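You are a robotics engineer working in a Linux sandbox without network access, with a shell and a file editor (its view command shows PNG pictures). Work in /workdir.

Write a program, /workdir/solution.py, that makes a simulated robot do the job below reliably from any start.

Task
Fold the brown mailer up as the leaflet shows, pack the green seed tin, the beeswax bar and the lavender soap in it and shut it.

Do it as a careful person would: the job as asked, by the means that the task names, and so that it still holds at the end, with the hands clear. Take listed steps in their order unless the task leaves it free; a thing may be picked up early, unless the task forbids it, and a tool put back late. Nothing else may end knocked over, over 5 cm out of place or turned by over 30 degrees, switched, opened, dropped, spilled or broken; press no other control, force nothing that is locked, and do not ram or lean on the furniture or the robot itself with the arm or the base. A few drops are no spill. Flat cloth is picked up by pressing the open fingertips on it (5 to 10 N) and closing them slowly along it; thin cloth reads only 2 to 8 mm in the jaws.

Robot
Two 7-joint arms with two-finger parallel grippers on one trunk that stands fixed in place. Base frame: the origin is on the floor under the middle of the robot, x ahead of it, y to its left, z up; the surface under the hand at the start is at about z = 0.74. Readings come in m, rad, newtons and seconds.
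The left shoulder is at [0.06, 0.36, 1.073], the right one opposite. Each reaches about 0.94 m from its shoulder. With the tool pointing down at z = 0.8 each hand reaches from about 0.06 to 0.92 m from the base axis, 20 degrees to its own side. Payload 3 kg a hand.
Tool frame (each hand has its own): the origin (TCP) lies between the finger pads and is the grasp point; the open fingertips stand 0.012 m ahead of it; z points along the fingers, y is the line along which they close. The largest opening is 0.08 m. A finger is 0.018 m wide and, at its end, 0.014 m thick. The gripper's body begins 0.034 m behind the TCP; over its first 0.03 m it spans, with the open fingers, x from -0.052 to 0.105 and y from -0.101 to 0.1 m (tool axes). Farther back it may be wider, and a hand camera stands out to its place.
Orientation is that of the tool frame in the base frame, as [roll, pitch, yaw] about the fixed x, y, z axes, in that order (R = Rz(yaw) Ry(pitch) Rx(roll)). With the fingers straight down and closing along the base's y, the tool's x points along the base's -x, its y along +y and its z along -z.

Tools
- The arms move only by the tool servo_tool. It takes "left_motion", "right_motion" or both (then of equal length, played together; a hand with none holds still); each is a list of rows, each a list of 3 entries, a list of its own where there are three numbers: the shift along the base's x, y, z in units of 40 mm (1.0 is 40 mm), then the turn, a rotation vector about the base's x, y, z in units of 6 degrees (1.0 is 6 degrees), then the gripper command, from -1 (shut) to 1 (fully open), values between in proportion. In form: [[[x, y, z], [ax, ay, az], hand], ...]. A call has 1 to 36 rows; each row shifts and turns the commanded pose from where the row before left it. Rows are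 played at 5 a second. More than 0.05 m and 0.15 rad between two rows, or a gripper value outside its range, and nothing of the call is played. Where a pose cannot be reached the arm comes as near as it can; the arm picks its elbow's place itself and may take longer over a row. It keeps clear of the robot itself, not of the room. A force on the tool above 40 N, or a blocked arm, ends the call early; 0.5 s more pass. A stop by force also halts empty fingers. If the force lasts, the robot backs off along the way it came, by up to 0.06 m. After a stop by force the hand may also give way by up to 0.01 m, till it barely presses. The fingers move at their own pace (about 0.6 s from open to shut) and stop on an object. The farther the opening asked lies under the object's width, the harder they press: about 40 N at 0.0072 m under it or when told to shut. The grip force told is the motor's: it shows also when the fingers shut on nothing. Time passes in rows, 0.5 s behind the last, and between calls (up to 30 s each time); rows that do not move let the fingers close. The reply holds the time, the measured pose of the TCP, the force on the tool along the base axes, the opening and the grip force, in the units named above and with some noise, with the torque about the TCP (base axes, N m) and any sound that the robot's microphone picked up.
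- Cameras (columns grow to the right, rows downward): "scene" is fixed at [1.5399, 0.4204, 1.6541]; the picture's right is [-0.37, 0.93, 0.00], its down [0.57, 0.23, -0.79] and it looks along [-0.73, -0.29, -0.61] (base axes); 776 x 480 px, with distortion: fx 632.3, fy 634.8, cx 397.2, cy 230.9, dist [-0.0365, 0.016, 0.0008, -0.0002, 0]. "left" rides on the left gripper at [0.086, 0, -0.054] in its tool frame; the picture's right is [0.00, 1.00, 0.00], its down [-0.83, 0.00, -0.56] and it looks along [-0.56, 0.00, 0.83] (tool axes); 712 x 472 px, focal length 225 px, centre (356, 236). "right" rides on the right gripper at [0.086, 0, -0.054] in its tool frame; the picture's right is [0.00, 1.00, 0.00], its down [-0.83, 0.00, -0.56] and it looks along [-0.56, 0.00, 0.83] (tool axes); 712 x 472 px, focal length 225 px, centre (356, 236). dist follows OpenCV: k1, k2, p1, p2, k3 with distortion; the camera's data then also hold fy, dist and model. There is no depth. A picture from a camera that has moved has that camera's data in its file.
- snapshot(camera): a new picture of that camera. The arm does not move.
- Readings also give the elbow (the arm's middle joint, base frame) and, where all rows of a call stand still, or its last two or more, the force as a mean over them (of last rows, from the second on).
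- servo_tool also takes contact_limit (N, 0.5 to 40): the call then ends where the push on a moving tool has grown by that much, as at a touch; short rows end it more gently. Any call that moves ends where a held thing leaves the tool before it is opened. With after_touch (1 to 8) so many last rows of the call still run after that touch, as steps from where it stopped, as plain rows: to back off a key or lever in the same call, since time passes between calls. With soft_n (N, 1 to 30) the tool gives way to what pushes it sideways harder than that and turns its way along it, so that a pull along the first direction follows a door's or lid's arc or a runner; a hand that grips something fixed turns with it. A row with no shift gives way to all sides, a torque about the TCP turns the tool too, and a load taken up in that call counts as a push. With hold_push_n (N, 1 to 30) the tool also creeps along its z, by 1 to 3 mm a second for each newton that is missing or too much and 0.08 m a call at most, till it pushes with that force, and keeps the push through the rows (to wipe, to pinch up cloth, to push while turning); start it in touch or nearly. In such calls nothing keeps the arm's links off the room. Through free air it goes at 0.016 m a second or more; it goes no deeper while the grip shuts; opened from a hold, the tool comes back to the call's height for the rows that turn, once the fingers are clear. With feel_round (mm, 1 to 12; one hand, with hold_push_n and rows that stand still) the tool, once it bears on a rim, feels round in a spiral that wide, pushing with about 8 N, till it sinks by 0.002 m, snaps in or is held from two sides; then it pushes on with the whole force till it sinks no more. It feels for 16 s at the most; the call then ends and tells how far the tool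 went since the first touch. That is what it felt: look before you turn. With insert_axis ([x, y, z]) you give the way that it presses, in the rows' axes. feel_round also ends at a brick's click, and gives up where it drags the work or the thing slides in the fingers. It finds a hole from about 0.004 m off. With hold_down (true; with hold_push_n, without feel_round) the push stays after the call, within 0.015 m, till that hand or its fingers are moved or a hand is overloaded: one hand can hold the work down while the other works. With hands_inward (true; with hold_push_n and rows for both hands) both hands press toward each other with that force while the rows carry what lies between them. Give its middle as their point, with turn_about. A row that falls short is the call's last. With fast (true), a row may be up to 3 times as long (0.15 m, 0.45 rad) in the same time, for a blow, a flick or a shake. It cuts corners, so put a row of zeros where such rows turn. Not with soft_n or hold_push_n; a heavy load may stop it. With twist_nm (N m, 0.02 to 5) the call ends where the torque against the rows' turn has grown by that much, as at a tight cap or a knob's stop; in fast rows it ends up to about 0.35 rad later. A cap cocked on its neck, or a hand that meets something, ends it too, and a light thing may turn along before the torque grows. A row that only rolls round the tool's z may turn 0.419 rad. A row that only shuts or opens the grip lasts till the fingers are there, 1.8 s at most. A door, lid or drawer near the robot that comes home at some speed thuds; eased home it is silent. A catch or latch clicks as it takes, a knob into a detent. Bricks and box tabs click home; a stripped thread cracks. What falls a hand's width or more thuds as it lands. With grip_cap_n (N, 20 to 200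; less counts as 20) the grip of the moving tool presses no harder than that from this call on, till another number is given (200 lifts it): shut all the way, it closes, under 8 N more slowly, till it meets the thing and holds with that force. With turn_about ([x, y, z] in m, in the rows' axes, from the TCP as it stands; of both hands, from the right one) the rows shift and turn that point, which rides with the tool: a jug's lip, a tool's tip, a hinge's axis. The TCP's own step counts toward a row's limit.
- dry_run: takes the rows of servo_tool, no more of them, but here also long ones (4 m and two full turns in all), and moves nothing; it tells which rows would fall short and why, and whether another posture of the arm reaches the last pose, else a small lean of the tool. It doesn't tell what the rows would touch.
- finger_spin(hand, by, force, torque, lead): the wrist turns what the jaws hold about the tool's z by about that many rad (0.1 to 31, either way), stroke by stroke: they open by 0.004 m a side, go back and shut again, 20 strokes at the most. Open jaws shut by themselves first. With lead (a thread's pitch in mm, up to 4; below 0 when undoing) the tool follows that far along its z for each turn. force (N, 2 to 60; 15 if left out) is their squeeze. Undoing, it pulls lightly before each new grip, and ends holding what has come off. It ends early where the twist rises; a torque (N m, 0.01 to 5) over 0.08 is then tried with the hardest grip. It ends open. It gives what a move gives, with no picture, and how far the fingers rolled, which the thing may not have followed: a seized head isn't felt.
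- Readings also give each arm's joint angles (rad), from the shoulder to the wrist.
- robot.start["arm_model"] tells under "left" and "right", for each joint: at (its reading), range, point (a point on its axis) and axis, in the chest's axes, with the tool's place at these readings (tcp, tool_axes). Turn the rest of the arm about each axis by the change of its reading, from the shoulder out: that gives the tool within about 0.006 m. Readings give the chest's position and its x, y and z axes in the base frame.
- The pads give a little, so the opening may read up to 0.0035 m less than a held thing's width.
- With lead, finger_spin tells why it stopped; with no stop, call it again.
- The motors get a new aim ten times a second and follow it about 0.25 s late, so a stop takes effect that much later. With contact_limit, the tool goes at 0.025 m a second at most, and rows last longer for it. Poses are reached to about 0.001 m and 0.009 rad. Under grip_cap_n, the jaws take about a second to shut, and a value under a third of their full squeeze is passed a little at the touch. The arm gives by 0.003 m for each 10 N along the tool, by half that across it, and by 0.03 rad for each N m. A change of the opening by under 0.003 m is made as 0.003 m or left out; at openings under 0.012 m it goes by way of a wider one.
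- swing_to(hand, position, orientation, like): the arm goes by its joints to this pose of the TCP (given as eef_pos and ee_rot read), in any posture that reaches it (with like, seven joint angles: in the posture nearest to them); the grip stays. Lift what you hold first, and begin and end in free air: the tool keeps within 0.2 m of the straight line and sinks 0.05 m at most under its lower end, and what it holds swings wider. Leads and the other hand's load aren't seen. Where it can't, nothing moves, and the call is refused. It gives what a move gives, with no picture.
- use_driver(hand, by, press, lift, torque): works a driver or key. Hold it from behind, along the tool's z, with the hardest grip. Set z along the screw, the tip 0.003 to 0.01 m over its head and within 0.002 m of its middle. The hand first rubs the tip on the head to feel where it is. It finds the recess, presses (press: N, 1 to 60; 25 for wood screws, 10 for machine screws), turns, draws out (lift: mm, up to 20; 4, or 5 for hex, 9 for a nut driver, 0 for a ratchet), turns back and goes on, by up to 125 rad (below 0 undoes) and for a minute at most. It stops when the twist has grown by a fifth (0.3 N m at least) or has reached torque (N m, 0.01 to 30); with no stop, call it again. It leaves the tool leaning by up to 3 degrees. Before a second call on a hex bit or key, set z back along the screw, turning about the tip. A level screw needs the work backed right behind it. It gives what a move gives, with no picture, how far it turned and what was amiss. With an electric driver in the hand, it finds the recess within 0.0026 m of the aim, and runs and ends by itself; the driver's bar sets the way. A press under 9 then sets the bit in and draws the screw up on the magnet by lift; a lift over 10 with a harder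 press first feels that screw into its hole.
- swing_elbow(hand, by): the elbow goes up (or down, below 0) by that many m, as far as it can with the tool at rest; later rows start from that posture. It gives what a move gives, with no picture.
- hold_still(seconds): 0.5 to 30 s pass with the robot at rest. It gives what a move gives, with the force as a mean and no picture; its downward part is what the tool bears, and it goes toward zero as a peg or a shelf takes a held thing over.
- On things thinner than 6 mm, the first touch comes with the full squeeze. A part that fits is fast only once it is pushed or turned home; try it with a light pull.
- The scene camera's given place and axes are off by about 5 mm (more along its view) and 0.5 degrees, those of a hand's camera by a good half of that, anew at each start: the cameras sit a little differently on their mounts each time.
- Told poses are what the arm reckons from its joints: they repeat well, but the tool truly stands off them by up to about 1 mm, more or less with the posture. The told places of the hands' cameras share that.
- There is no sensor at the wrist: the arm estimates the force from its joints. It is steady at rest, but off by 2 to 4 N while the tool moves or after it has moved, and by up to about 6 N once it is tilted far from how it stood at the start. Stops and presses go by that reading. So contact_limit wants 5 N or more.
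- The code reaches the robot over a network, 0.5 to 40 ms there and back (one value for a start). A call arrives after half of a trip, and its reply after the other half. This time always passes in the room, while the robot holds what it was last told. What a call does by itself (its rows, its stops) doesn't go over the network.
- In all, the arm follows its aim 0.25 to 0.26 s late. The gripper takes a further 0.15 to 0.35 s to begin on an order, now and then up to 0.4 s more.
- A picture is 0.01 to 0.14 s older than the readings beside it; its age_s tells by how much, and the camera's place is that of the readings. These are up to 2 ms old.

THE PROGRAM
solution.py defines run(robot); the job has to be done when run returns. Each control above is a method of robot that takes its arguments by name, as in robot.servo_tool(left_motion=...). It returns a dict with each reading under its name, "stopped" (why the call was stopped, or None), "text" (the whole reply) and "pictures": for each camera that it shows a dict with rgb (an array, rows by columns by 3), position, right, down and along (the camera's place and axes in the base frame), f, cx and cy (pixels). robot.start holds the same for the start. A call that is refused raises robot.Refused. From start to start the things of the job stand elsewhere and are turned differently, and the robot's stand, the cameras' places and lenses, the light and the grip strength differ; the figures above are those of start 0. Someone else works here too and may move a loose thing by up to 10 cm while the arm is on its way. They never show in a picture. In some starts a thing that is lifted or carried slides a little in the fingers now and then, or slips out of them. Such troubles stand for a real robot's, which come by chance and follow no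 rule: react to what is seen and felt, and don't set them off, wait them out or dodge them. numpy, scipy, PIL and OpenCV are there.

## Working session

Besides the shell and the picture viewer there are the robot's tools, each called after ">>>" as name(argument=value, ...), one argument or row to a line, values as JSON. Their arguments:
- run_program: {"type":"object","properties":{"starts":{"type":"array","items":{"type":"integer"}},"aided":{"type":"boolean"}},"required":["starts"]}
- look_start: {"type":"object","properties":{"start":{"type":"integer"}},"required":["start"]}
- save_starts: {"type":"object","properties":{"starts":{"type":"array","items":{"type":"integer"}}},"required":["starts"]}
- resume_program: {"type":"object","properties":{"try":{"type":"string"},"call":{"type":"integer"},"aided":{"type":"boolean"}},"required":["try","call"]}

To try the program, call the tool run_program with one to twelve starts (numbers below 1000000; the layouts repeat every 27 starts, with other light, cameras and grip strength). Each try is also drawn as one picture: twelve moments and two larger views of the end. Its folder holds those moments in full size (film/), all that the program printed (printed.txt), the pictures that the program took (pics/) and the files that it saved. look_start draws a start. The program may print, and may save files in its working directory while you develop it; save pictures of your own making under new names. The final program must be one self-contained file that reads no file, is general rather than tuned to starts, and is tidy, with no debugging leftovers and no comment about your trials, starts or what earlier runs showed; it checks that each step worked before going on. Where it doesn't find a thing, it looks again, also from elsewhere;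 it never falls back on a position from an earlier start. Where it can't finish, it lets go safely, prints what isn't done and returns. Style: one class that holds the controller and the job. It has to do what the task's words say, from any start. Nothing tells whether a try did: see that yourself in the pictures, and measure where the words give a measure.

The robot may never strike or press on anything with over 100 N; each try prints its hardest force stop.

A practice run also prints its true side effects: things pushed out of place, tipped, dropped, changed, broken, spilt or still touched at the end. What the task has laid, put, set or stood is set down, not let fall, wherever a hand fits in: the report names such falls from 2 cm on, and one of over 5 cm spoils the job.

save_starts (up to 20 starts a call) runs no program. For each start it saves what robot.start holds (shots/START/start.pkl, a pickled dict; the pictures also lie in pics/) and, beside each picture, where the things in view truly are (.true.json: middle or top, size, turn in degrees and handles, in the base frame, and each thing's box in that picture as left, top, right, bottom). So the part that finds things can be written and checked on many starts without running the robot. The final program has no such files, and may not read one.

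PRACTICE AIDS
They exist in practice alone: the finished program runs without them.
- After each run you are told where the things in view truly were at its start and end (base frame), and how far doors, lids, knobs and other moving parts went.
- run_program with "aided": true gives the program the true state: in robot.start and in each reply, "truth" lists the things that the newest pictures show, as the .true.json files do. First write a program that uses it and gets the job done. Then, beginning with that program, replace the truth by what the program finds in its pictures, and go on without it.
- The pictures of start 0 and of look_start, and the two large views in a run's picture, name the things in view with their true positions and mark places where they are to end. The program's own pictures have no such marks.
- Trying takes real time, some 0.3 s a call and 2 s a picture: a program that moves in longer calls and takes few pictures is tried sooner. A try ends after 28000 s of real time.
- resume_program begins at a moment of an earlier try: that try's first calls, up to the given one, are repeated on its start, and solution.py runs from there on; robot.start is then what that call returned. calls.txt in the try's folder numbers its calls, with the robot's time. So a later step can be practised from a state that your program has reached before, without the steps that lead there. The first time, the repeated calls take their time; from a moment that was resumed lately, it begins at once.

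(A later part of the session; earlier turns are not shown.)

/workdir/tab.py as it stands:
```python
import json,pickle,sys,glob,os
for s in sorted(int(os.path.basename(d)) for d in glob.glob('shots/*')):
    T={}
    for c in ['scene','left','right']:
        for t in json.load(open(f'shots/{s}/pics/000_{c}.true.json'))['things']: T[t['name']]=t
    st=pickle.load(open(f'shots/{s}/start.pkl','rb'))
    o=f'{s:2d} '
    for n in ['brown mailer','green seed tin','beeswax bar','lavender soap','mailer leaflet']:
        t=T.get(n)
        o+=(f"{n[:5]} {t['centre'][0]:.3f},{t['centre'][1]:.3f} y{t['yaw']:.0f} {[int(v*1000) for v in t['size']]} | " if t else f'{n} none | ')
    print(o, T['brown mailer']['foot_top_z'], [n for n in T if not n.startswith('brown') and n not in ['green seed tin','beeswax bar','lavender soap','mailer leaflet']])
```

```bash
cd /workdir
cat > card.py <<'EOF'
"""dev model: mailer panels (mm, mailer frame) and hand distance field"""
import numpy as np, cv2
from scipy.spatial.transform import Rotation as Rot
def rv(v): return Rot.from_rotvec(v).as_matrix()
def sym(h): return h+[(-a,b) for a,b in h[::-1]]
def symy(h): return h+[(a,-b) for a,b in h[::-1]]
EAR=[(90,2.7),(133,2.7),(137,6.7),(137,39.3),(112,53.4),(90,55)]
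PAN={'base':(None,None,None,sym([(93.3,-51.5),(93.3,51.5)])),
 'fw':('base',(0,-51.5),(0,-1),sym([(90,-51.5),(90,-108.7)])),
 'bw':('base',(0,51.5),(0,1),sym([(90,51.5),(90,109.5)])),
 'lid':('bw',(0,109.5),(0,1),sym([(82,109.5),(82,209.1)])),
 'tuck':('lid',(0,209.1),(0,1),sym([(81,209.1),(81,235),(74,252),(58,260)]))}
for s,n in((1,'R'),(-1,'L')):
    m=lambda P:[(s*a,b) for a,b in P]
    PAN['fe'+n]=('fw',(90*s,0),(s,0),m([(a,-51.5-b) for a,b in EAR]))
    PAN['be'+n]=('bw',(90*s,0),(s,0),m([(a,51.5+b) for a,b in EAR]))
    PAN['ow'+n]=('base',(93.3*s,0),(s,0),m(symy([(93.3,52.7),(151.3,52.7)])))
    PAN['top'+n]=('ow'+n,(151.3*s,0),(s,0),m(symy([(151.3,48.5),(158.2,48.5)])))
    PAN['iw'+n]=('top'+n,(158.2*s,0),(s,0),m(symy([(158.2,48.5),(214.6,45.6),(214.6,10.5),(217.6,10.5)])))
    PAN['wing'+n]=('lid',(82*s,0),(s,0),m([(82,112.5),(90,114),(98,117),(106,123),(114,131),(123,143),(130.5,155),(130.5,187),(82,202)]))
def poses(A):
    T={}
    for n,(par,h,d,_) in PAN.items():
        if par is None: T[n]=(np.eye(3),np.zeros(3)); continue
        Q=rv(np.cross([*d,0],[0,0,1])*np.radians(A.get(n,0))); h=np.array([*h,1.5]); R,t=T[par]
        T[n]=(R@Q,t+R@(h-Q@h))
    return T
def sample(P,st=5):
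    P=np.array(P,float); o=[a+(b-a)*t for a,b in zip(P,np.roll(P,-1,0)) for t in np.linspace(0,1,int(np.linalg.norm(b-a)/3)+1,endpoint=False)]
    o+=[(a,b) for a in np.arange(P[:,0].min(),P[:,0].max(),st) for b in np.arange(P[:,1].min(),P[:,1].max(),st) if cv2.pointPolygonTest(P.astype('f4'),(float(a),float(b)),False)>0]
    return np.c_[np.array(o),np.full(len(o),1.5)]
PTS={n:sample(p[3]) for n,p in PAN.items()}
def rbox(q,c,h,r):
    d=np.abs(q-c)-(np.array(h)-r); return np.linalg.norm(np.maximum(d,0),axis=-1)+np.minimum(d.max(-1),0)-r
def sdf(q,gap=0):
    a=q.copy(); a[:,1]=np.abs(a[:,1])-gap/2; th=np.clip(12+(-6-a[:,2])*.5,12,26); u=a.copy(); u[:,1]-=th/2
    fin=np.maximum(rbox(u*[1,0,1],(0,0,-11),(9.8,99,23.6),2),np.abs(u[:,1])-th/2)
    t=np.clip(((q-[32,0,-100])@[58,0,25])/3989,0,1)[:,None]
    return {'fin':fin,'body':rbox(q,(0,0,-72),(31,101,38),10),'block':rbox(q,(-41,0,-60),(11,17,20),2),
      'cam':np.minimum(rbox(q,(95,0,-67),(20,16,20),12),np.linalg.norm(q-[32,0,-100]-t*[58,0,25],axis=1)-8),'wrist':rbox(q,(0,0,-180),(46,46,80),40)}
HP=np.array([(x,y,-37) for x in(-28,28) for y in(-98,98)]+[(x,y,-107) for x in(-28,28) for y in(-98,98)]+[(-52,y,z) for y in(-17,17) for z in(-40,-80)]+[(95+20*np.cos(a),y,-67+20*np.sin(a)) for a in np.arange(0,6.2,.78) for y in(-15,15)])
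def gaps(p,R,A,gap=0,skip=(),lim=6):
    """list of (mm, hand part, panel) under lim"""
    o=[]
    for n,(Q,t) in poses(A).items():
        for k,d in sdf((PTS[n]@Q.T+t-p)@R,gap).items():
            if d.min()-1.5<lim and (k,n) not in skip: o.append((round(d.min()-1.5),k,n))
    z=(HP@R.T+p)[:,2].min()
    if z<lim: o.append((round(z),'hand','table'))
    return ' '.join(f'{k}/{n}:{d}' for d,k,n in sorted(o))
def tool(cam,ly=0,lx=0):
    c,s=np.cos(np.radians(cam)),np.sin(np.radians(cam))
    return rv(np.radians([-ly,lx,0]))@np.array([[c,s,0],[s,-c,0],[0,0,-1.]])
EOF
cat > t.py <<'EOF'
from card import *
sin=lambda d:np.sin(np.radians(d)); cos=lambda d:np.cos(np.radians(d))
def tip(p,R): return np.array(p,float)-R@[0,0,12.6],R
print('holder for back wall')
for y,l,fw in((-12,0,86),(-25,22,55),(-30,22,45),(-20,15,60)):
    for bw,lid in((90,0),(120,-20),(145,-45)): print(y,l,fw,bw,lid,gaps(*tip((-25,y,3),tool(-90,-l)),dict(fw=fw,bw=bw,lid=lid),skip=[('fin','base')]))
print('worker back wall')
for bw,lid,l,r in((60,35,40,50),(90,0,40,48),(120,-20,40,45),(145,-40,38,45),(145,-40,30,45),(145,-10,25,45)):
    print(bw,lid,l,gaps(*tip((25,51.5+r*cos(bw)+9*sin(bw),1.5+r*sin(bw)-5*cos(bw)),tool(90,l)),dict(bw=bw,lid=lid)))
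print('holder on front wall')
for x,z,l in((-55,42,30),(-60,40,25),(-60,40,20)): print(x,z,l,gaps(*tip((x,-51.5,z),tool(180,0,-l)),dict(fw=90,bw=86,lid=-15,owL=90,topL=90,iwL=90,feL=90,beL=90),3,skip=[('fin','fw')],lim=9))
EOF
python3 t.py
```

```text
holder for back wall
-12 0 86 90 0 
-12 0 86 120 -20 wrist/tuck:-39 wrist/lid:-29 body/lid:-9 body/wingL:-9 block/lid:-4 block/bw:2 body/bw:4 body/wingR:5
-12 0 86 145 -45 wrist/tuck:-42 body/lid:-28 body/wingL:-28 wrist/lid:-19 fin/lid:2 body/wingR:4 fin/bw:5 body/tuck:6
-25 22 55 90 0 body/feL:3 body/fw:3
-25 22 55 120 -20 body/feL:3 body/fw:3
-25 22 55 145 -45 block/lid:-6 body/feL:3 body/fw:3
-30 22 45 90 0 
-30 22 45 120 -20 
-30 22 45 145 -45 block/lid:-2
-20 15 60 90 0 
-20 15 60 120 -20 block/lid:2
-20 15 60 145 -45 block/lid:-8 wrist/tuck:-5 body/lid:2 body/wingL:2 wrist/lid:3
worker back wall
60 35 40 fin/bw:-3 fin/lid:-2 block/lid:3
90 0 40 fin/bw:1 block/lid:2 fin/lid:2
120 -20 40 fin/bw:4
145 -40 38 fin/bw:4
145 -40 30 fin/bw:4
145 -10 25 fin/bw:4
holder on front wall
-55 42 30 fin/iwL:7 fin/topL:7
-60 40 25 fin/iwL:4 fin/topL:4 fin/feL:9
-60 40 20 fin/iwL:7 fin/topL:7
```

```bash
cd /workdir; ls; cat lib.py
```

```text
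__pycache__
arm.py
card.py
geo.py
last.sh
lib.py
ov.py
pics
rect.py
runs
shots
solution.py
start0
t.py
tab.py
import numpy as np, json, time, builtins
from scipy.spatial.transform import Rotation as Rot
from PIL import Image
import arm
np.set_printoptions(precision=4,suppress=True,linewidth=200)
def log(*a):
    with open('log.txt','a') as f: builtins.print(*a,file=f)
def rv(v): return Rot.from_rotvec(v).as_matrix()
def Rz(a): return rv([0,0,a])
def unit(v): v=np.asarray(v,float); return v/np.linalg.norm(v)
def frame(z,x):
    z=unit(z); x=unit(np.asarray(x,float)-z*np.dot(x,z)); return np.column_stack([x,np.cross(z,x),z])
rad=np.radians
sin=lambda d:np.sin(rad(d))
cos=lambda d:np.cos(rad(d))
class Abort(Exception): pass
def guarded(f):
    def run(robot):
        try: f(robot)
        except Abort: log('ABORT')
    return run
class X:
    def __init__(s,robot):
        s.r=robot; s.bad=False; s.T={}; s.g={}; s.cmd={}; s.n=0; s.take(robot.start); s.n=0
        for h in('left','right'):
            s.g[h]=float(np.clip(s.last[h+'_finger_gap']/0.04-1,-1,1)) if s.last[h+'_grip_force']<3 else -1
            s.sync(h)
        s.c,s.B=s.box() if s.T else (None,None)
    def sync(s,h): s.cmd[h]=(s.pos(h),s.rot(h))
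    def take(s,o):
        if 'left_eef_pos' in o: s.last=o; 
        s.n+=1
        if 'left_eef_pos' in o:
            with open('joints.txt','a') as f: f.write(json.dumps([o[h+k] for h in('left','right') for k in('_eef_pos','_ee_rot','_joint angles')])+'\n')
        for t in o.get('truth',[]) or []: s.T[t['name']]=t
        for l in o.get('text','').split('\n'):
            if 'sound' in l or 'microph' in l or 'heard' in l: log('  SOUND',s.n,l)
        return o
    def pos(s,h): return np.array(s.last[h+'_eef_pos'])
    def rot(s,h): return Rot.from_euler('xyz',s.last[h+'_ee_rot']).as_matrix()
    def rows(s,h,way,step,turn):
        p,R=s.cmd[h]; out=[]
        for w in way:
            q,Q=np.asarray(w[0],float),w[1]; g=w[2] if len(w)>2 else s.g[h]; s.g[h]=g
            v=Rot.from_matrix(Q@R.T).as_rotvec()
            n=int(max(1,np.ceil(np.linalg.norm(q-p)/step),np.ceil(np.linalg.norm(v)/turn)))
            out+=[[((q-p)/n/0.04).tolist(),(np.degrees(v)/n/6).tolist(),g]]*n
            p,R=q,Q
        s.cmd[h]=(p,R)
        return out
    def go(s,left=None,right=None,step=0.03,turn=0.12,ok=False,**kw):
        c0=dict(s.cmd)
        M={h:s.rows(h,w,step,turn) for h,w in(('left',left),('right',right)) if w}
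        s.check(c0,M)
        n=max(map(len,M.values()))
        for h in M: M[h]+=[[[0,0,0],[0,0,0],s.g[h]]]*(n-len(M[h]))
        for i in range(0,n,36):
            o=s.take(s.r.servo_tool(**{h+'_motion':M[h][i:i+36] for h in M},**kw))
            if o['stopped']:
                if 'as much as was asked' not in o['stopped']:
                    log('  stopped:',s.n,o['stopped'][:190].replace('(the readings are from after the stop)','')); s.angles()
                    if not ok: raise Abort()
                for h in M: s.sync(h)
                break
        for h in M:
            e=np.linalg.norm(s.pos(h)-s.cmd[h][0])
            if e>0.012 and not ok: s.bad=True
            if e>0.012: log('  short',s.n,h,(s.pos(h)-s.cmd[h][0])*1000, [l for l in o['text'].split('\n') if ':' not in l or 'reach' in l or 'short' in l or 'note' in l])
        if s.bad: raise Abort()
        return o
    def check(s,c,M):
        r={h:np.array(s.last[h+'_joint angles']) for h in c}; n=max(map(len,M.values())); worst=(9,); acc=0
        for i in range(n):
            for h in M:
                if i<len(M[h]):
                    d,a=np.array(M[h][i][0])*.04,rad(np.array(M[h][i][1])*6); c[h]=(c[h][0]+d,rv(a)@c[h][1]); acc+=np.linalg.norm(d)+.2*np.linalg.norm(a)
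            if acc>.04 or i==n-1:
                acc=0
                for h in M: r[h],e=arm.ik(h,*c[h],r[h],it=8)
                worst=min(worst,arm.clear(*[arm.cloud(h,r[h],(s.g[h]+1)*.04) for h in r])+(i,))
        if worst[0]<0.005: log('  CLEARANCE',s.n+1,round(worst[0]*1000),worst[1:])
        if worst[0]<-0.012: raise Abort()
    def mv(s,h,*way,**kw): return s.go(**{h:list(way)},**kw)
    def grip(s,h,g): return s.mv(h,(*s.cmd[h],g))
    def snap(s,c): return s.take(s.r.snapshot(camera=c))['pictures'][c]
    def box(s):
        m=s.T['brown mailer']; return np.array([*m['centre'][:2],0.74]),Rz(rad(m['yaw']))
    def P(s,a,b,z): return s.c+s.B@np.array([a,b,z])/1000
    def loc(s,p): return np.round(s.B.T@(np.asarray(p)-s.c)*1000,1)
    def angles(s,tag=''):
        ab=lambda n:''.join(w[0] for w in n.split()[2:]) if len(n.split())>3 else n.split()[2]
        m=s.T['brown mailer']
        log('   ',tag,m['centre'],m['yaw'],m['tilt'],' '.join(f"{ab(n)}={t['now']:.1f}" for n,t in sorted(s.T.items()) if 'now' in t and n.startswith('brown') and abs(t['now'])>0.15))
    def st(s,h,tag=''):
        log(s.n,tag,h[0],s.loc(s.pos(h)),'cmd',s.loc(s.cmd[h][0]),'F',np.round(s.B.T@s.last[h+'_wrist_force'],1),'gap',s.last[h+'_finger_gap'],'t',s.last['clock'])
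    def brief(s,h,*names):
        return f"{s.loc(s.pos(h))} F{np.round(s.B.T@s.last[h+'_wrist_force'],1)} "+' '.join(f"{s.T['brown mailer '+n]['now']:.1f}" for n in names)+f" c{s.loc(s.T['brown mailer']['centre'])[:2]}"
    def off(s,h,v=(0,0,0.02)):
        s.sync(h); s.go(**{h:[(s.pos(h)+v,s.rot(h))]},ok=True); s.sync(h)
    def reloc(s): s.c,s.B=s.box()

def tool(B,cam,ly=0,lx=0):
    """fingers down, camera toward angle cam (deg in mailer frame), top leaning ly toward +y, lx toward +x"""
    return B@rv([0,rad(lx),0])@rv([rad(-ly),0,0])@frame([0,0,-1],[cos(cam),sin(cam),0])
```

```bash
cd /workdir; cat solution.py; cat card.py; cat arm.py; cat last.sh
```

```text
import sys,os
sys.path.insert(0,'/workdir')
from lib import *
@guarded
def run(robot):
    x=X(robot); P=x.P; B=x.B; fw=lambda:x.T['brown mailer front wall']['now']
    H=tool(B,90,22,0)
    x.go(right=[([0.55,-0.12,1.05],x.rot('right'),-1)],left=[([0.55,0.25,0.98],x.rot('left'),-1)])
    x.go(right=[(P(-25,18,200),tool(B,90)),(P(-25,18,80),H),(P(-25,18,24),H)])
    x.go(right=[x.cmd['right']]*4,hold_push_n=25,hold_down=True); x.st('right','hold'); x.reloc(); B=x.B
    def way(th,r,lean,cam=-90,w=10,side=1):
        R=tool(B,cam,-lean); ed=R@[0,0,.0126]+B@[0,cos(lean),sin(lean)]*w/1000*side
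        return (P(30,-51.5-r*cos(th)-1.5*side*sin(th),1.5+r*sin(th)-1.5*side*cos(th))-ed,R)
    p,R=way(0.3,66,-1,0,12)
    x.go(left=[(p+[0,0,.08],R),(p,R)],step=.015)
    x.go(left=[way(0.3,53.5,-1,0,12)]*2,step=.002); log('push',x.brief('left','front wall'))
    for th in(4,8,15,22,28):
        x.go(left=[way(th,53.5,-1,0,12)],step=.003); log(th,x.brief('left','front wall'))
    x.take(robot.hold_still(seconds=3))
    x.go(left=[way(20,57,-1,0,12),way(10,70,-1,0,12)],step=.005); log('set',fw())
    p,R=way(0.3,68,3); x.go(left=[(p+[0,.03,.03],R),(p+[0,0,.001],R)])
    for th,r,l in((0.8,53.5,3),(8,53.5,5),(16,53.5,8),(25,52,14),(35,48,20),(55,45,22),(75,45,24),(90,45,24),(105,45,24),(115,45,24),(125,45,24),(135,45,24),(142,45,24),(150,45,24)):
        x.go(left=[way(th,r,l)],step=.004); log(th,x.brief('left','front wall','left front ear','right front ear'))
    x.take(robot.hold_still(seconds=12)); x.snap('scene'); x.snap('left'); x.angles('held')
    x.go(left=[way(t,45,24) for t in(130,110,90,75,60)],step=.01); x.angles('released')
    x.take(robot.hold_still(seconds=5)); x.angles('later')
    x.go(left=[way(60,90,24)]); x.snap('left')
    r0=fw()
    x.go(left=[way(r0+15,70,20,side=-1)])
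    for d in(10,20,30,40):
        x.go(left=[way(r0+12,54,20,side=-1),way(r0-d,54,20,side=-1)],step=.005); log('rev',d,x.brief('left','front wall'))
        x.go(left=[way(r0+12,54,20,side=-1)],step=.008); log('   rest',fw())
    x.go(left=[way(90,90,24)])
"""dev model: mailer panels (mm, mailer frame) and hand distance field"""
import numpy as np, cv2
from scipy.spatial.transform import Rotation as Rot
def rv(v): return Rot.from_rotvec(v).as_matrix()
def sym(h): return h+[(-a,b) for a,b in h[::-1]]
def symy(h): return h+[(a,-b) for a,b in h[::-1]]
EAR=[(90,2.7),(133,2.7),(137,6.7),(137,39.3),(112,53.4),(90,55)]
PAN={'base':(None,None,None,sym([(93.3,-51.5),(93.3,51.5)])),
 'fw':('base',(0,-51.5),(0,-1),sym([(90,-51.5),(90,-108.7)])),
 'bw':('base',(0,51.5),(0,1),sym([(90,51.5),(90,109.5)])),
 'lid':('bw',(0,109.5),(0,1),sym([(82,109.5),(82,209.1)])),
 'tuck':('lid',(0,209.1),(0,1),sym([(81,209.1),(81,235),(74,252),(58,260)]))}
for s,n in((1,'R'),(-1,'L')):
    m=lambda P:[(s*a,b) for a,b in P]
    PAN['fe'+n]=('fw',(90*s,0),(s,0),m([(a,-51.5-b) for a,b in EAR]))
    PAN['be'+n]=('bw',(90*s,0),(s,0),m([(a,51.5+b) for a,b in EAR]))
    PAN['ow'+n]=('base',(93.3*s,0),(s,0),m(symy([(93.3,52.7),(151.3,52.7)])))
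    PAN['top'+n]=('ow'+n,(151.3*s,0),(s,0),m(symy([(151.3,48.5),(158.2,48.5)])))
    PAN['iw'+n]=('top'+n,(158.2*s,0),(s,0),m(symy([(158.2,48.5),(214.6,45.6),(214.6,10.5),(217.6,10.5)])))
    PAN['wing'+n]=('lid',(82*s,0),(s,0),m([(82,112.5),(90,114),(98,117),(106,123),(114,131),(123,143),(130.5,155),(130.5,187),(82,202)]))
def poses(A):
    T={}
    for n,(par,h,d,_) in PAN.items():
        if par is None: T[n]=(np.eye(3),np.zeros(3)); continue
        Q=rv(np.cross([*d,0],[0,0,1])*np.radians(A.get(n,0))); h=np.array([*h,1.5]); R,t=T[par]
        T[n]=(R@Q,t+R@(h-Q@h))
    return T
def sample(P,st=5):
    P=np.array(P,float); o=[a+(b-a)*t for a,b in zip(P,np.roll(P,-1,0)) for t in np.linspace(0,1,int(np.linalg.norm(b-a)/3)+1,endpoint=False)]
    o+=[(a,b) for a in np.arange(P[:,0].min(),P[:,0].max(),st) for b in np.arange(P[:,1].min(),P[:,1].max(),st) if cv2.pointPolygonTest(P.astype('f4'),(float(a),float(b)),False)>0]
    return np.c_[np.array(o),np.full(len(o),1.5)]
PTS={n:sample(p[3]) for n,p in PAN.items()}
def rbox(q,c,h,r):
    d=np.abs(q-c)-(np.array(h)-r); return np.linalg.norm(np.maximum(d,0),axis=-1)+np.minimum(d.max(-1),0)-r
def sdf(q,gap=0):
    a=q.copy(); a[:,1]=np.abs(a[:,1])-gap/2; th=np.clip(12+(-6-a[:,2])*.5,12,26); u=a.copy(); u[:,1]-=th/2
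    fin=np.maximum(rbox(u*[1,0,1],(0,0,-11),(9.8,99,23.6),2),np.abs(u[:,1])-th/2)
    t=np.clip(((q-[32,0,-100])@[58,0,25])/3989,0,1)[:,None]
    return {'fin':fin,'body':rbox(q,(0,0,-72),(31,101,38),10),'block':rbox(q,(-41,0,-60),(11,17,20),2),
      'cam':np.minimum(rbox(q,(95,0,-67),(20,16,20),12),np.linalg.norm(q-[32,0,-100]-t*[58,0,25],axis=1)-8),'wrist':rbox(q,(0,0,-180),(46,46,80),40)}
HP=np.array([(x,y,-37) for x in(-28,28) for y in(-98,98)]+[(x,y,-107) for x in(-28,28) for y in(-98,98)]+[(-52,y,z) for y in(-17,17) for z in(-40,-80)]+[(95+20*np.cos(a),y,-67+20*np.sin(a)) for a in np.arange(0,6.2,.78) for y in(-15,15)])
def gaps(p,R,A,gap=0,skip=(),lim=6):
    """list of (mm, hand part, panel) under lim"""
    o=[]
    for n,(Q,t) in poses(A).items():
        for k,d in sdf((PTS[n]@Q.T+t-p)@R,gap).items():
            if d.min()-1.5<lim and (k,n) not in skip: o.append((round(d.min()-1.5),k,n))
    z=(HP@R.T+p)[:,2].min()
    if z<lim: o.append((round(z),'hand','table'))
    return ' '.join(f'{k}/{n}:{d}' for d,k,n in sorted(o))
def tool(cam,ly=0,lx=0):
    c,s=np.cos(np.radians(cam)),np.sin(np.radians(cam))
    return rv(np.radians([-ly,lx,0]))@np.array([[c,s,0],[s,-c,0],[0,0,-1.]])
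"""dev model: Panda FK/IK, sphere clouds, card panels"""
import numpy as np
from scipy.spatial.transform import Rotation as Rot
DH=[(0,0,0),(0,0,-np.pi/2),(0,.316,np.pi/2),(.0825,0,np.pi/2),(-.0825,.384,-np.pi/2),(0,0,np.pi/2),(.088,0,np.pi/2)]
SG={'left':np.array([-1,1,-1,-1,-1,-1,-1.]),'right':np.array([1,1,1,-1,1,-1,1.])}
OF=np.array([0,0,0,0,0,np.pi,0.])
SH={'left':np.array([.06,.36,1.073]),'right':np.array([.06,-.36,1.073])}
LO=np.array([-2.862,-1.728,-2.862,.105,-2.862,-.576,-3.648]);HI=np.array([2.862,1.728,2.862,3.037,2.862,3.124,2.077])
HOME=np.array([.2,-.1,.1,2.3,0,.9,.3])
def fk(h,r):
    q=SG[h]*r+OF; T=np.eye(4); T[:3,3]=SH[h]; out=[]
    for (a,d,al),t in zip(DH,q):
        c,s,ca,sa=np.cos(t),np.sin(t),np.cos(al),np.sin(al)
        T=T@np.array([[c,-s,0,a],[s*ca,c*ca,-sa,-sa*d],[s*sa,c*sa,ca,ca*d],[0,0,0,1]]); out.append(T)
    out.append(T@np.array([[-1,0,0,0],[0,-1,0,0],[0,0,1,.207],[0,0,0,1.]])); return out
def ik(h,p,R,r=None,it=40,pull=.05):
    r=HOME.copy() if r is None else np.array(r,float)
    for i in range(it):
        F=fk(h,r); e=np.r_[p-F[7][:3,3],.2*Rot.from_matrix(R@F[7][:3,:3].T).as_rotvec()]
        if i>2 and np.linalg.norm(e)<2e-4: break
        J=np.array([np.r_[np.cross(T[:3,2],F[7][:3,3]-T[:3,3]),.2*T[:3,2]]*s for T,s in zip(F,SG[h])]).T
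        Ji=J.T@np.linalg.inv(J@J.T+1e-4*np.eye(6)); e*=min(1,.08/np.linalg.norm(e))
        r=np.clip(r+Ji@e+((np.eye(7)-Ji@J)@(HOME-r)*pull*[1,1,1,1,1,1,0] if i<3 else 0),LO,HI)
    F=fk(h,r); return r,np.linalg.norm(np.r_[p-F[7][:3,3],.2*Rot.from_matrix(R@F[7][:3,:3].T).as_rotvec()])
def cap(a,b,r,n): return [(*(np.array(a)+(np.array(b)-np.array(a))*t),r) for t in np.linspace(0,1,n)]
LINK={1:cap((0,0,-.06),(0,0,.06),.065,3),2:cap((0,0,-.22),(0,0,-.05),.062,4),3:cap((0,0,-.06),(0,0,.06),.062,3),
      4:cap((0,0,-.31),(0,0,-.21),.06,3)+cap((0,.07,-.2),(0,.085,-.05),.035,4)+[(0,.075,0,.052)],5:cap((0,0,-.01),(0,0,.015),.05,2)+[(.045,.02,0,.052)],6:cap((0,0,-.045),(0,0,.07),.045,4)}
def hand(gap=0):
    o=[]
    for y in np.linspace(-.085,.085,9):
        for z in(-.05,-.07,-.09,-.108): 
            for x in(-.016,.016): o.append((x,y,z,.016))
    for y in(-.009,.009):
        for z in(-.048,-.072): o.append((-.044,y,z,.008))
    o+=[(.095,0,-.067,.021),(.06,0,-.085,.012),(.04,0,-.095,.012)]
    for s in(-1,1):
        for z,r in((.005,.008),(-.008,.0095),(-.022,.012)): o.append((0,s*(gap/2+r*.9),z,r))
    return o
def cloud(h,r,gap=0):
    F=fk(h,r); o=[]
    for i,S in list(LINK.items())+[(7,hand(gap))]:
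        S=np.array(S)
        if h=='left' and i in(4,5): S=S*([1,-1,1,1] if i==4 else [1,1,-1,1])
        o.append(np.c_[S[:,:3]@F[i][:3,:3].T+F[i][:3,3],S[:,3],np.full(len(S),i)])
    return np.vstack(o)
def clear(A,B):
    d=np.linalg.norm(A[:,None,:3]-B[None,:,:3],axis=2)-A[:,None,3]-B[None,:,3]
    i,j=np.unravel_index(d.argmin(),d.shape); return d[i,j],int(A[i,4]),int(B[j,4])
if __name__=='__main__':
    import json,glob
    np.set_printoptions(precision=3,suppress=True,linewidth=200)
    for f in sorted(glob.glob('runs/*/joints.txt')):
        r={}
        for n,l in enumerate(open(f)):
            v=json.loads(l); o=[]
            for h,(p,e,j) in(('left',v[:3]),('right',v[3:])):
                F=fk(h,np.array(j)); R=Rot.from_euler('xyz',e).as_matrix()
                r[h],err=ik(h,np.array(p),R,r.get(h,j))
                o+=[np.round(np.linalg.norm(F[7][:3,3]-p),4),np.round(Rot.from_matrix(R@F[7][:3,:3].T).magnitude(),3),np.round(np.abs(r[h]-j).max(),2)]
            if n%6==0 or 'start18' in f or n>38 or '020' in f: print(f[5:8],n,*o,clear(cloud('left',np.array(v[2])),cloud('right',np.array(v[5]))))
#!/bin/bash
d=$(ls -d /workdir/runs/* | sort -V | tail -1); echo $d; cat $d/log.txt | cut -c1-${1:-200}
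```

View /workdir/start0/pics/000_scene.png

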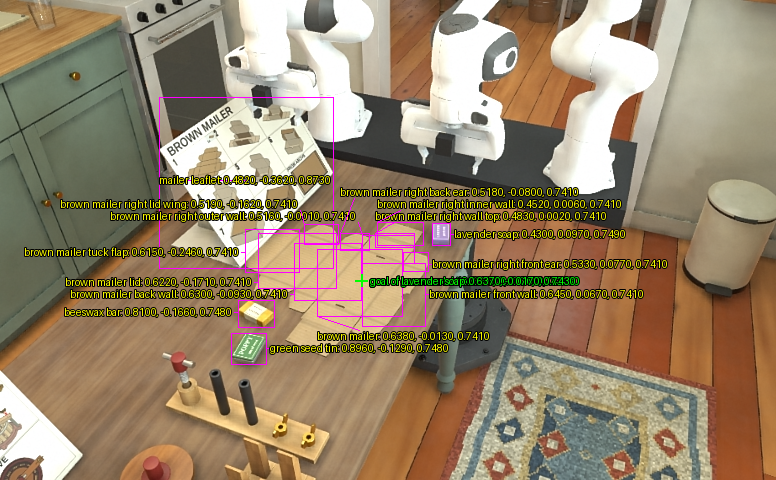

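```bash
cd /workdir; ls pics | head -80; ls runs; ls runs/025_start14 runs/025_start14/*/; cat runs/025_start14/calls.txt | tail -50 | cut -c1-140; python tab.py | head -40
```

```text
cal.pkl
l.png
m0.png
m1.png
m2.png
o.png
003_start0
004_start0
005_start0
006_start0
007_start0
008_start0
009_start0
010_start0
011_start0
012_start0
013_start0
014_start0
015_start0
016_start10
017_start0
018_start18
019_start14
020_start14
021_start18
022_start4
023_start4
024_start4
025_start14
runs/025_start14:
calls.txt
film
film.png
joints.txt
log.txt
pics
printed.txt
solution.py

runs/025_start14/film/:
00_0s.png
01_6s.png
02_17s.png
03_23s.png
04_29s.png
05_34s.png
06_56s.png
07_56s.png
08_64s.png
09_69s.png
10_82s.png
11_83s.png

runs/025_start14/pics/:
000_left.json
000_left.png
000_right.json
000_right.png
000_scene.json
000_scene.png
037_scene.json
037_scene.png
038_left.json
038_left.png
043_left.json
043_left.png
1 1.8 s servo_tool
2 5.9 s servo_tool
3 7.3 s servo_tool
4 12.2 s servo_tool
5 14.3 s servo_tool
6 15.3 s servo_tool
7 16.2 s servo_tool
8 17.4 s servo_tool
9 18.5 s servo_tool
10 19.4 s servo_tool
11 23.0 s hold_still
12 24.7 s servo_tool
13 28.6 s servo_tool
14 29.9 s servo_tool
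15 30.9 s servo_tool
16 31.8 s servo_tool
17 32.7 s servo_tool
18 33.7 s servo_tool
19 35.0 s servo_tool
20 36.4 s servo_tool
21 37.5 s servo_tool
22 38.6 s servo_tool
23 39.5 s servo_tool
24 40.5 s servo_tool
25 41.4 s servo_tool
26 42.4 s servo_tool
27 43.3 s servo_tool
28 55.8 s hold_still
29 55.9 s snapshot
30 55.9 s snapshot
31 58.4 s servo_tool
32 64.0 s hold_still
33 65.7 s servo_tool
34 65.7 s snapshot
35 66.8 s servo_tool
36 69.2 s servo_tool
37 70.3 s servo_tool
38 72.2 s servo_tool
39 73.6 s servo_tool
40 75.9 s servo_tool
41 77.4 s servo_tool
42 80.2 s servo_tool
43 81.9 s servo_tool
44 83.0 s servo_tool
 0 brown 0.638,-0.013 y174 [186, 103, 3] | green 0.896,-0.129 y-173 [61, 43, 17] | beesw 0.810,-0.166 y-101 [66, 34, 17] | laven 0.430,0.097 y-162 [62, 40, 18] | maile 0.482,-0.362 y177 [420, 193, 265] |  [0.74, 0.743] []
 1 brown 0.607,-0.030 y135 [186, 103, 3] | green 0.809,0.010 y-3 [61, 43, 17] | beesw 0.854,-0.142 y-111 [66, 34, 17] | laven 0.304,-0.028 y96 [62, 40, 18] | maile 0.632,-0.379 y176 [420, 193, 265] |  [0.74, 0.743] []
 2 brown 0.541,0.109 y174 [186, 103, 3] | green 0.789,-0.007 y-174 [61, 43, 17] | beesw 0.888,0.147 y100 [66, 34, 17] | laven 0.350,-0.038 y-101 [62, 40, 18] | maile 0.503,-0.322 y-172 [420, 193, 265] |  [0.74, 0.743] []
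 3 brown 0.541,-0.034 y-46 [186, 103, 3] | green 0.839,0.044 y88 [61, 43, 17] | beesw 0.805,-0.041 y-89 [66, 34, 17] | laven 0.287,-0.095 y170 [62, 40, 18] | maile 0.562,-0.351 y-178 [420, 193, 265] |  [0.74, 0.743] []
 4 brown 0.632,0.202 y-95 [186, 103, 3] | green 0.825,0.456 y-132 [61, 43, 17] | beesw 0.713,0.502 y57 [66, 34, 17] | laven 0.784,-0.059 y-104 [62, 40, 18] | mailer leaflet none |  [0.74, 0.743] ['brass wing nut', 'oak stave']
 5 brown 0.700,0.003 y104 [186, 103, 3] | green 0.863,0.087 y-116 [61, 43, 17] | beesw 0.889,-0.113 y-174 [66, 34, 17] | laven 0.322,0.147 y72 [62, 40, 18] | maile 0.519,-0.369 y-179 [420, 193, 265] |  [0.74, 0.743] []
 6 brown 0.602,0.033 y-178 [186, 103, 3] | green 0.805,-0.104 y-56 [61, 43, 17] | beesw 0.908,0.118 y-7 [66, 34, 17] | laven 0.316,0.066 y-48 [62, 40, 18] | maile 0.665,-0.342 y-178 [420, 193, 265] |  [0.74, 0.743] []
 7 brown 0.551,0.177 y-148 [186, 103, 3] | green 0.932,0.212 y-115 [61, 43, 17] | beesw 0.810,-0.023 y-38 [66, 34, 17] | laven 0.354,0.256 y-130 [62, 40, 18] | maile 0.539,-0.217 y179 [420, 193, 265] |  [0.74, 0.743] []
 8 brown 0.523,0.143 y-135 [186, 103, 3] | green 0.846,0.244 y173 [61, 43, 17] | beesw 0.805,0.146 y-177 [66, 34, 17] | laven 0.285,0.121 y9 [62, 40, 18] | maile 0.650,-0.260 y178 [420, 193, 265] |  [0.74, 0.743] []
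 9 brown 0.645,0.033 y118 [186, 103, 3] | green 0.846,0.139 y-104 [61, 43, 17] | beesw 0.857,-0.001 y-124 [66, 34, 17] | laven 0.301,0.101 y-35 [62, 40, 18] | maile 0.616,-0.362 y-177 [420, 193, 265] |  [0.74, 0.743] []
10 brown 0.545,0.191 y180 [186, 103, 3] | green 0.851,0.013 y18 [61, 43, 17] | beesw 0.904,0.130 y138 [66, 34, 17] | laven 0.284,0.092 y176 [62, 40, 18] | maile 0.582,-0.213 y-179 [420, 193, 265] |  [0.74, 0.743] []
11 brown 0.576,0.144 y179 [186, 103, 3] | green 0.823,-0.004 y-89 [61, 43, 17] | beesw 0.896,0.141 y151 [66, 34, 17] | laven 0.303,0.074 y75 [62, 40, 18] | maile 0.539,-0.228 y173 [420, 193, 265] |  [0.74, 0.743] []
12 brown 0.650,0.282 y-72 [186, 103, 3] | green 0.644,0.582 y119 [61, 43, 17] | beesw 0.755,0.548 y91 [66, 34, 17] | laven 0.618,-0.024 y4 [62, 40, 18] | mailer leaflet none |  [0.74, 0.743] []
13 brown 0.588,0.027 y-146 [186, 103, 3] | green 0.818,0.054 y-135 [61, 43, 17] | beesw 0.870,-0.088 y-5 [66, 34, 17] | laven 0.343,0.036 y-20 [62, 40, 18] | maile 0.641,-0.344 y-175 [420, 193, 265] |  [0.74, 0.743] []
14 brown 0.621,-0.043 y172 [186, 103, 3] | green 0.871,0.072 y52 [61, 43, 17] | beesw 0.893,-0.077 y81 [66, 34, 17] | laven 0.347,-0.061 y-107 [62, 40, 18] | maile 0.632,-0.403 y174 [420, 193, 265] |  [0.74, 0.743] []
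15 brown 0.627,0.125 y64 [186, 103, 3] | green 0.925,0.202 y8 [61, 43, 17] | beesw 0.826,0.262 y-11 [66, 34, 17] | laven 0.313,0.192 y-170 [62, 40, 18] | maile 0.700,-0.194 y-171 [420, 193, 265] |  [0.74, 0.743] []
16 brown 0.590,0.124 y162 [186, 103, 3] | green 0.851,0.144 y99 [61, 43, 17] | beesw 0.930,0.239 y-90 [66, 34, 17] | laven 0.371,-0.048 y-180 [62, 40, 18] | maile 0.551,-0.257 y-176 [420, 193, 265] |  [0.74, 0.743] []
17 brown 0.487,-0.079 y6 [186, 103, 3] | green 0.725,0.111 y64 [61, 43, 17] | beesw 0.821,-0.060 y-86 [66, 34, 17] | laven 0.266,0.106 y-95 [62, 40, 18] | maile 0.614,-0.328 y-169 [420, 193, 265] |  [0.74, 0.743] []
18 brown 0.575,0.044 y178 [186, 103, 3] | green 0.854,0.013 y99 [61, 43, 17] | beesw 0.755,-0.164 y63 [66, 34, 17] | laven 0.279,0.073 y-74 [62, 40, 18] | maile 0.555,-0.358 y180 [420, 193, 265] |  [0.74, 0.743] []
19 brown 0.560,0.090 y-171 [186, 103, 3] | green 0.852,-0.109 y-169 [61, 43, 17] | beesw 0.875,-0.016 y159 [66, 34, 17] | laven 0.286,0.109 y-126 [62, 40, 18] | maile 0.698,-0.326 y-179 [420, 193, 265] |  [0.74, 0.743] []
20 brown 0.517,0.049 y-123 [186, 103, 3] | green 0.803,-0.132 y101 [61, 43, 17] | beesw 0.912,0.123 y3 [66, 34, 17] | laven 0.271,0.072 y176 [62, 40, 18] | maile 0.645,-0.333 y-172 [420, 193, 265] |  [0.74, 0.743] []
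21 brown 0.640,-0.021 y88 [186, 103, 3] | green 0.847,0.008 y-87 [61, 43, 17] | beesw 0.806,-0.156 y3 [66, 34, 17] | laven 0.292,0.092 y43 [62, 40, 18] | maile 0.632,-0.396 y-172 [420, 193, 265] |  [0.74, 0.743] []
22 brown 0.560,-0.015 y165 [186, 103, 3] | green 0.812,0.056 y-166 [61, 43, 17] | beesw 0.827,-0.176 y-148 [66, 34, 17] | laven 0.308,-0.119 y-3 [62, 40, 18] | maile 0.553,-0.383 y175 [420, 193, 265] |  [0.74, 0.743] []
23 brown 0.608,-0.101 y150 [186, 103, 3] | green 0.825,-0.032 y-104 [61, 43, 17] | beesw 0.899,-0.126 y107 [66, 34, 17] | laven 0.357,0.044 y-45 [62, 40, 18] | maile 0.716,-0.417 y-166 [420, 193, 265] |  [0.74, 0.743] []
24 brown 0.573,-0.050 y29 [186, 103, 3] | green 0.815,0.108 y-62 [61, 43, 17] | beesw 0.866,-0.021 y130 [66, 34, 17] | laven 0.274,0.087 y59 [62, 40, 18] | maile 0.569,-0.328 y-169 [420, 193, 265] |  [0.74, 0.743] []
25 brown 0.589,0.232 y22 [186, 103, 3] | green 0.917,0.140 y-47 [61, 43, 17] | beesw 0.875,0.278 y-87 [66, 34, 17] | laven 0.344,0.261 y-139 [62, 40, 18] | maile 0.602,-0.114 y-177 [420, 193, 265] |  [0.74, 0.743] []
26 brown 0.545,0.109 y176 [186, 103, 3] | green 0.872,-0.046 y-67 [61, 43, 17] | beesw 0.870,0.159 y113 [66, 34, 17] | laven 0.306,0.010 y-141 [62, 40, 18] | maile 0.540,-0.299 y-176 [420, 193, 265] |  [0.74, 0.743] []
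```

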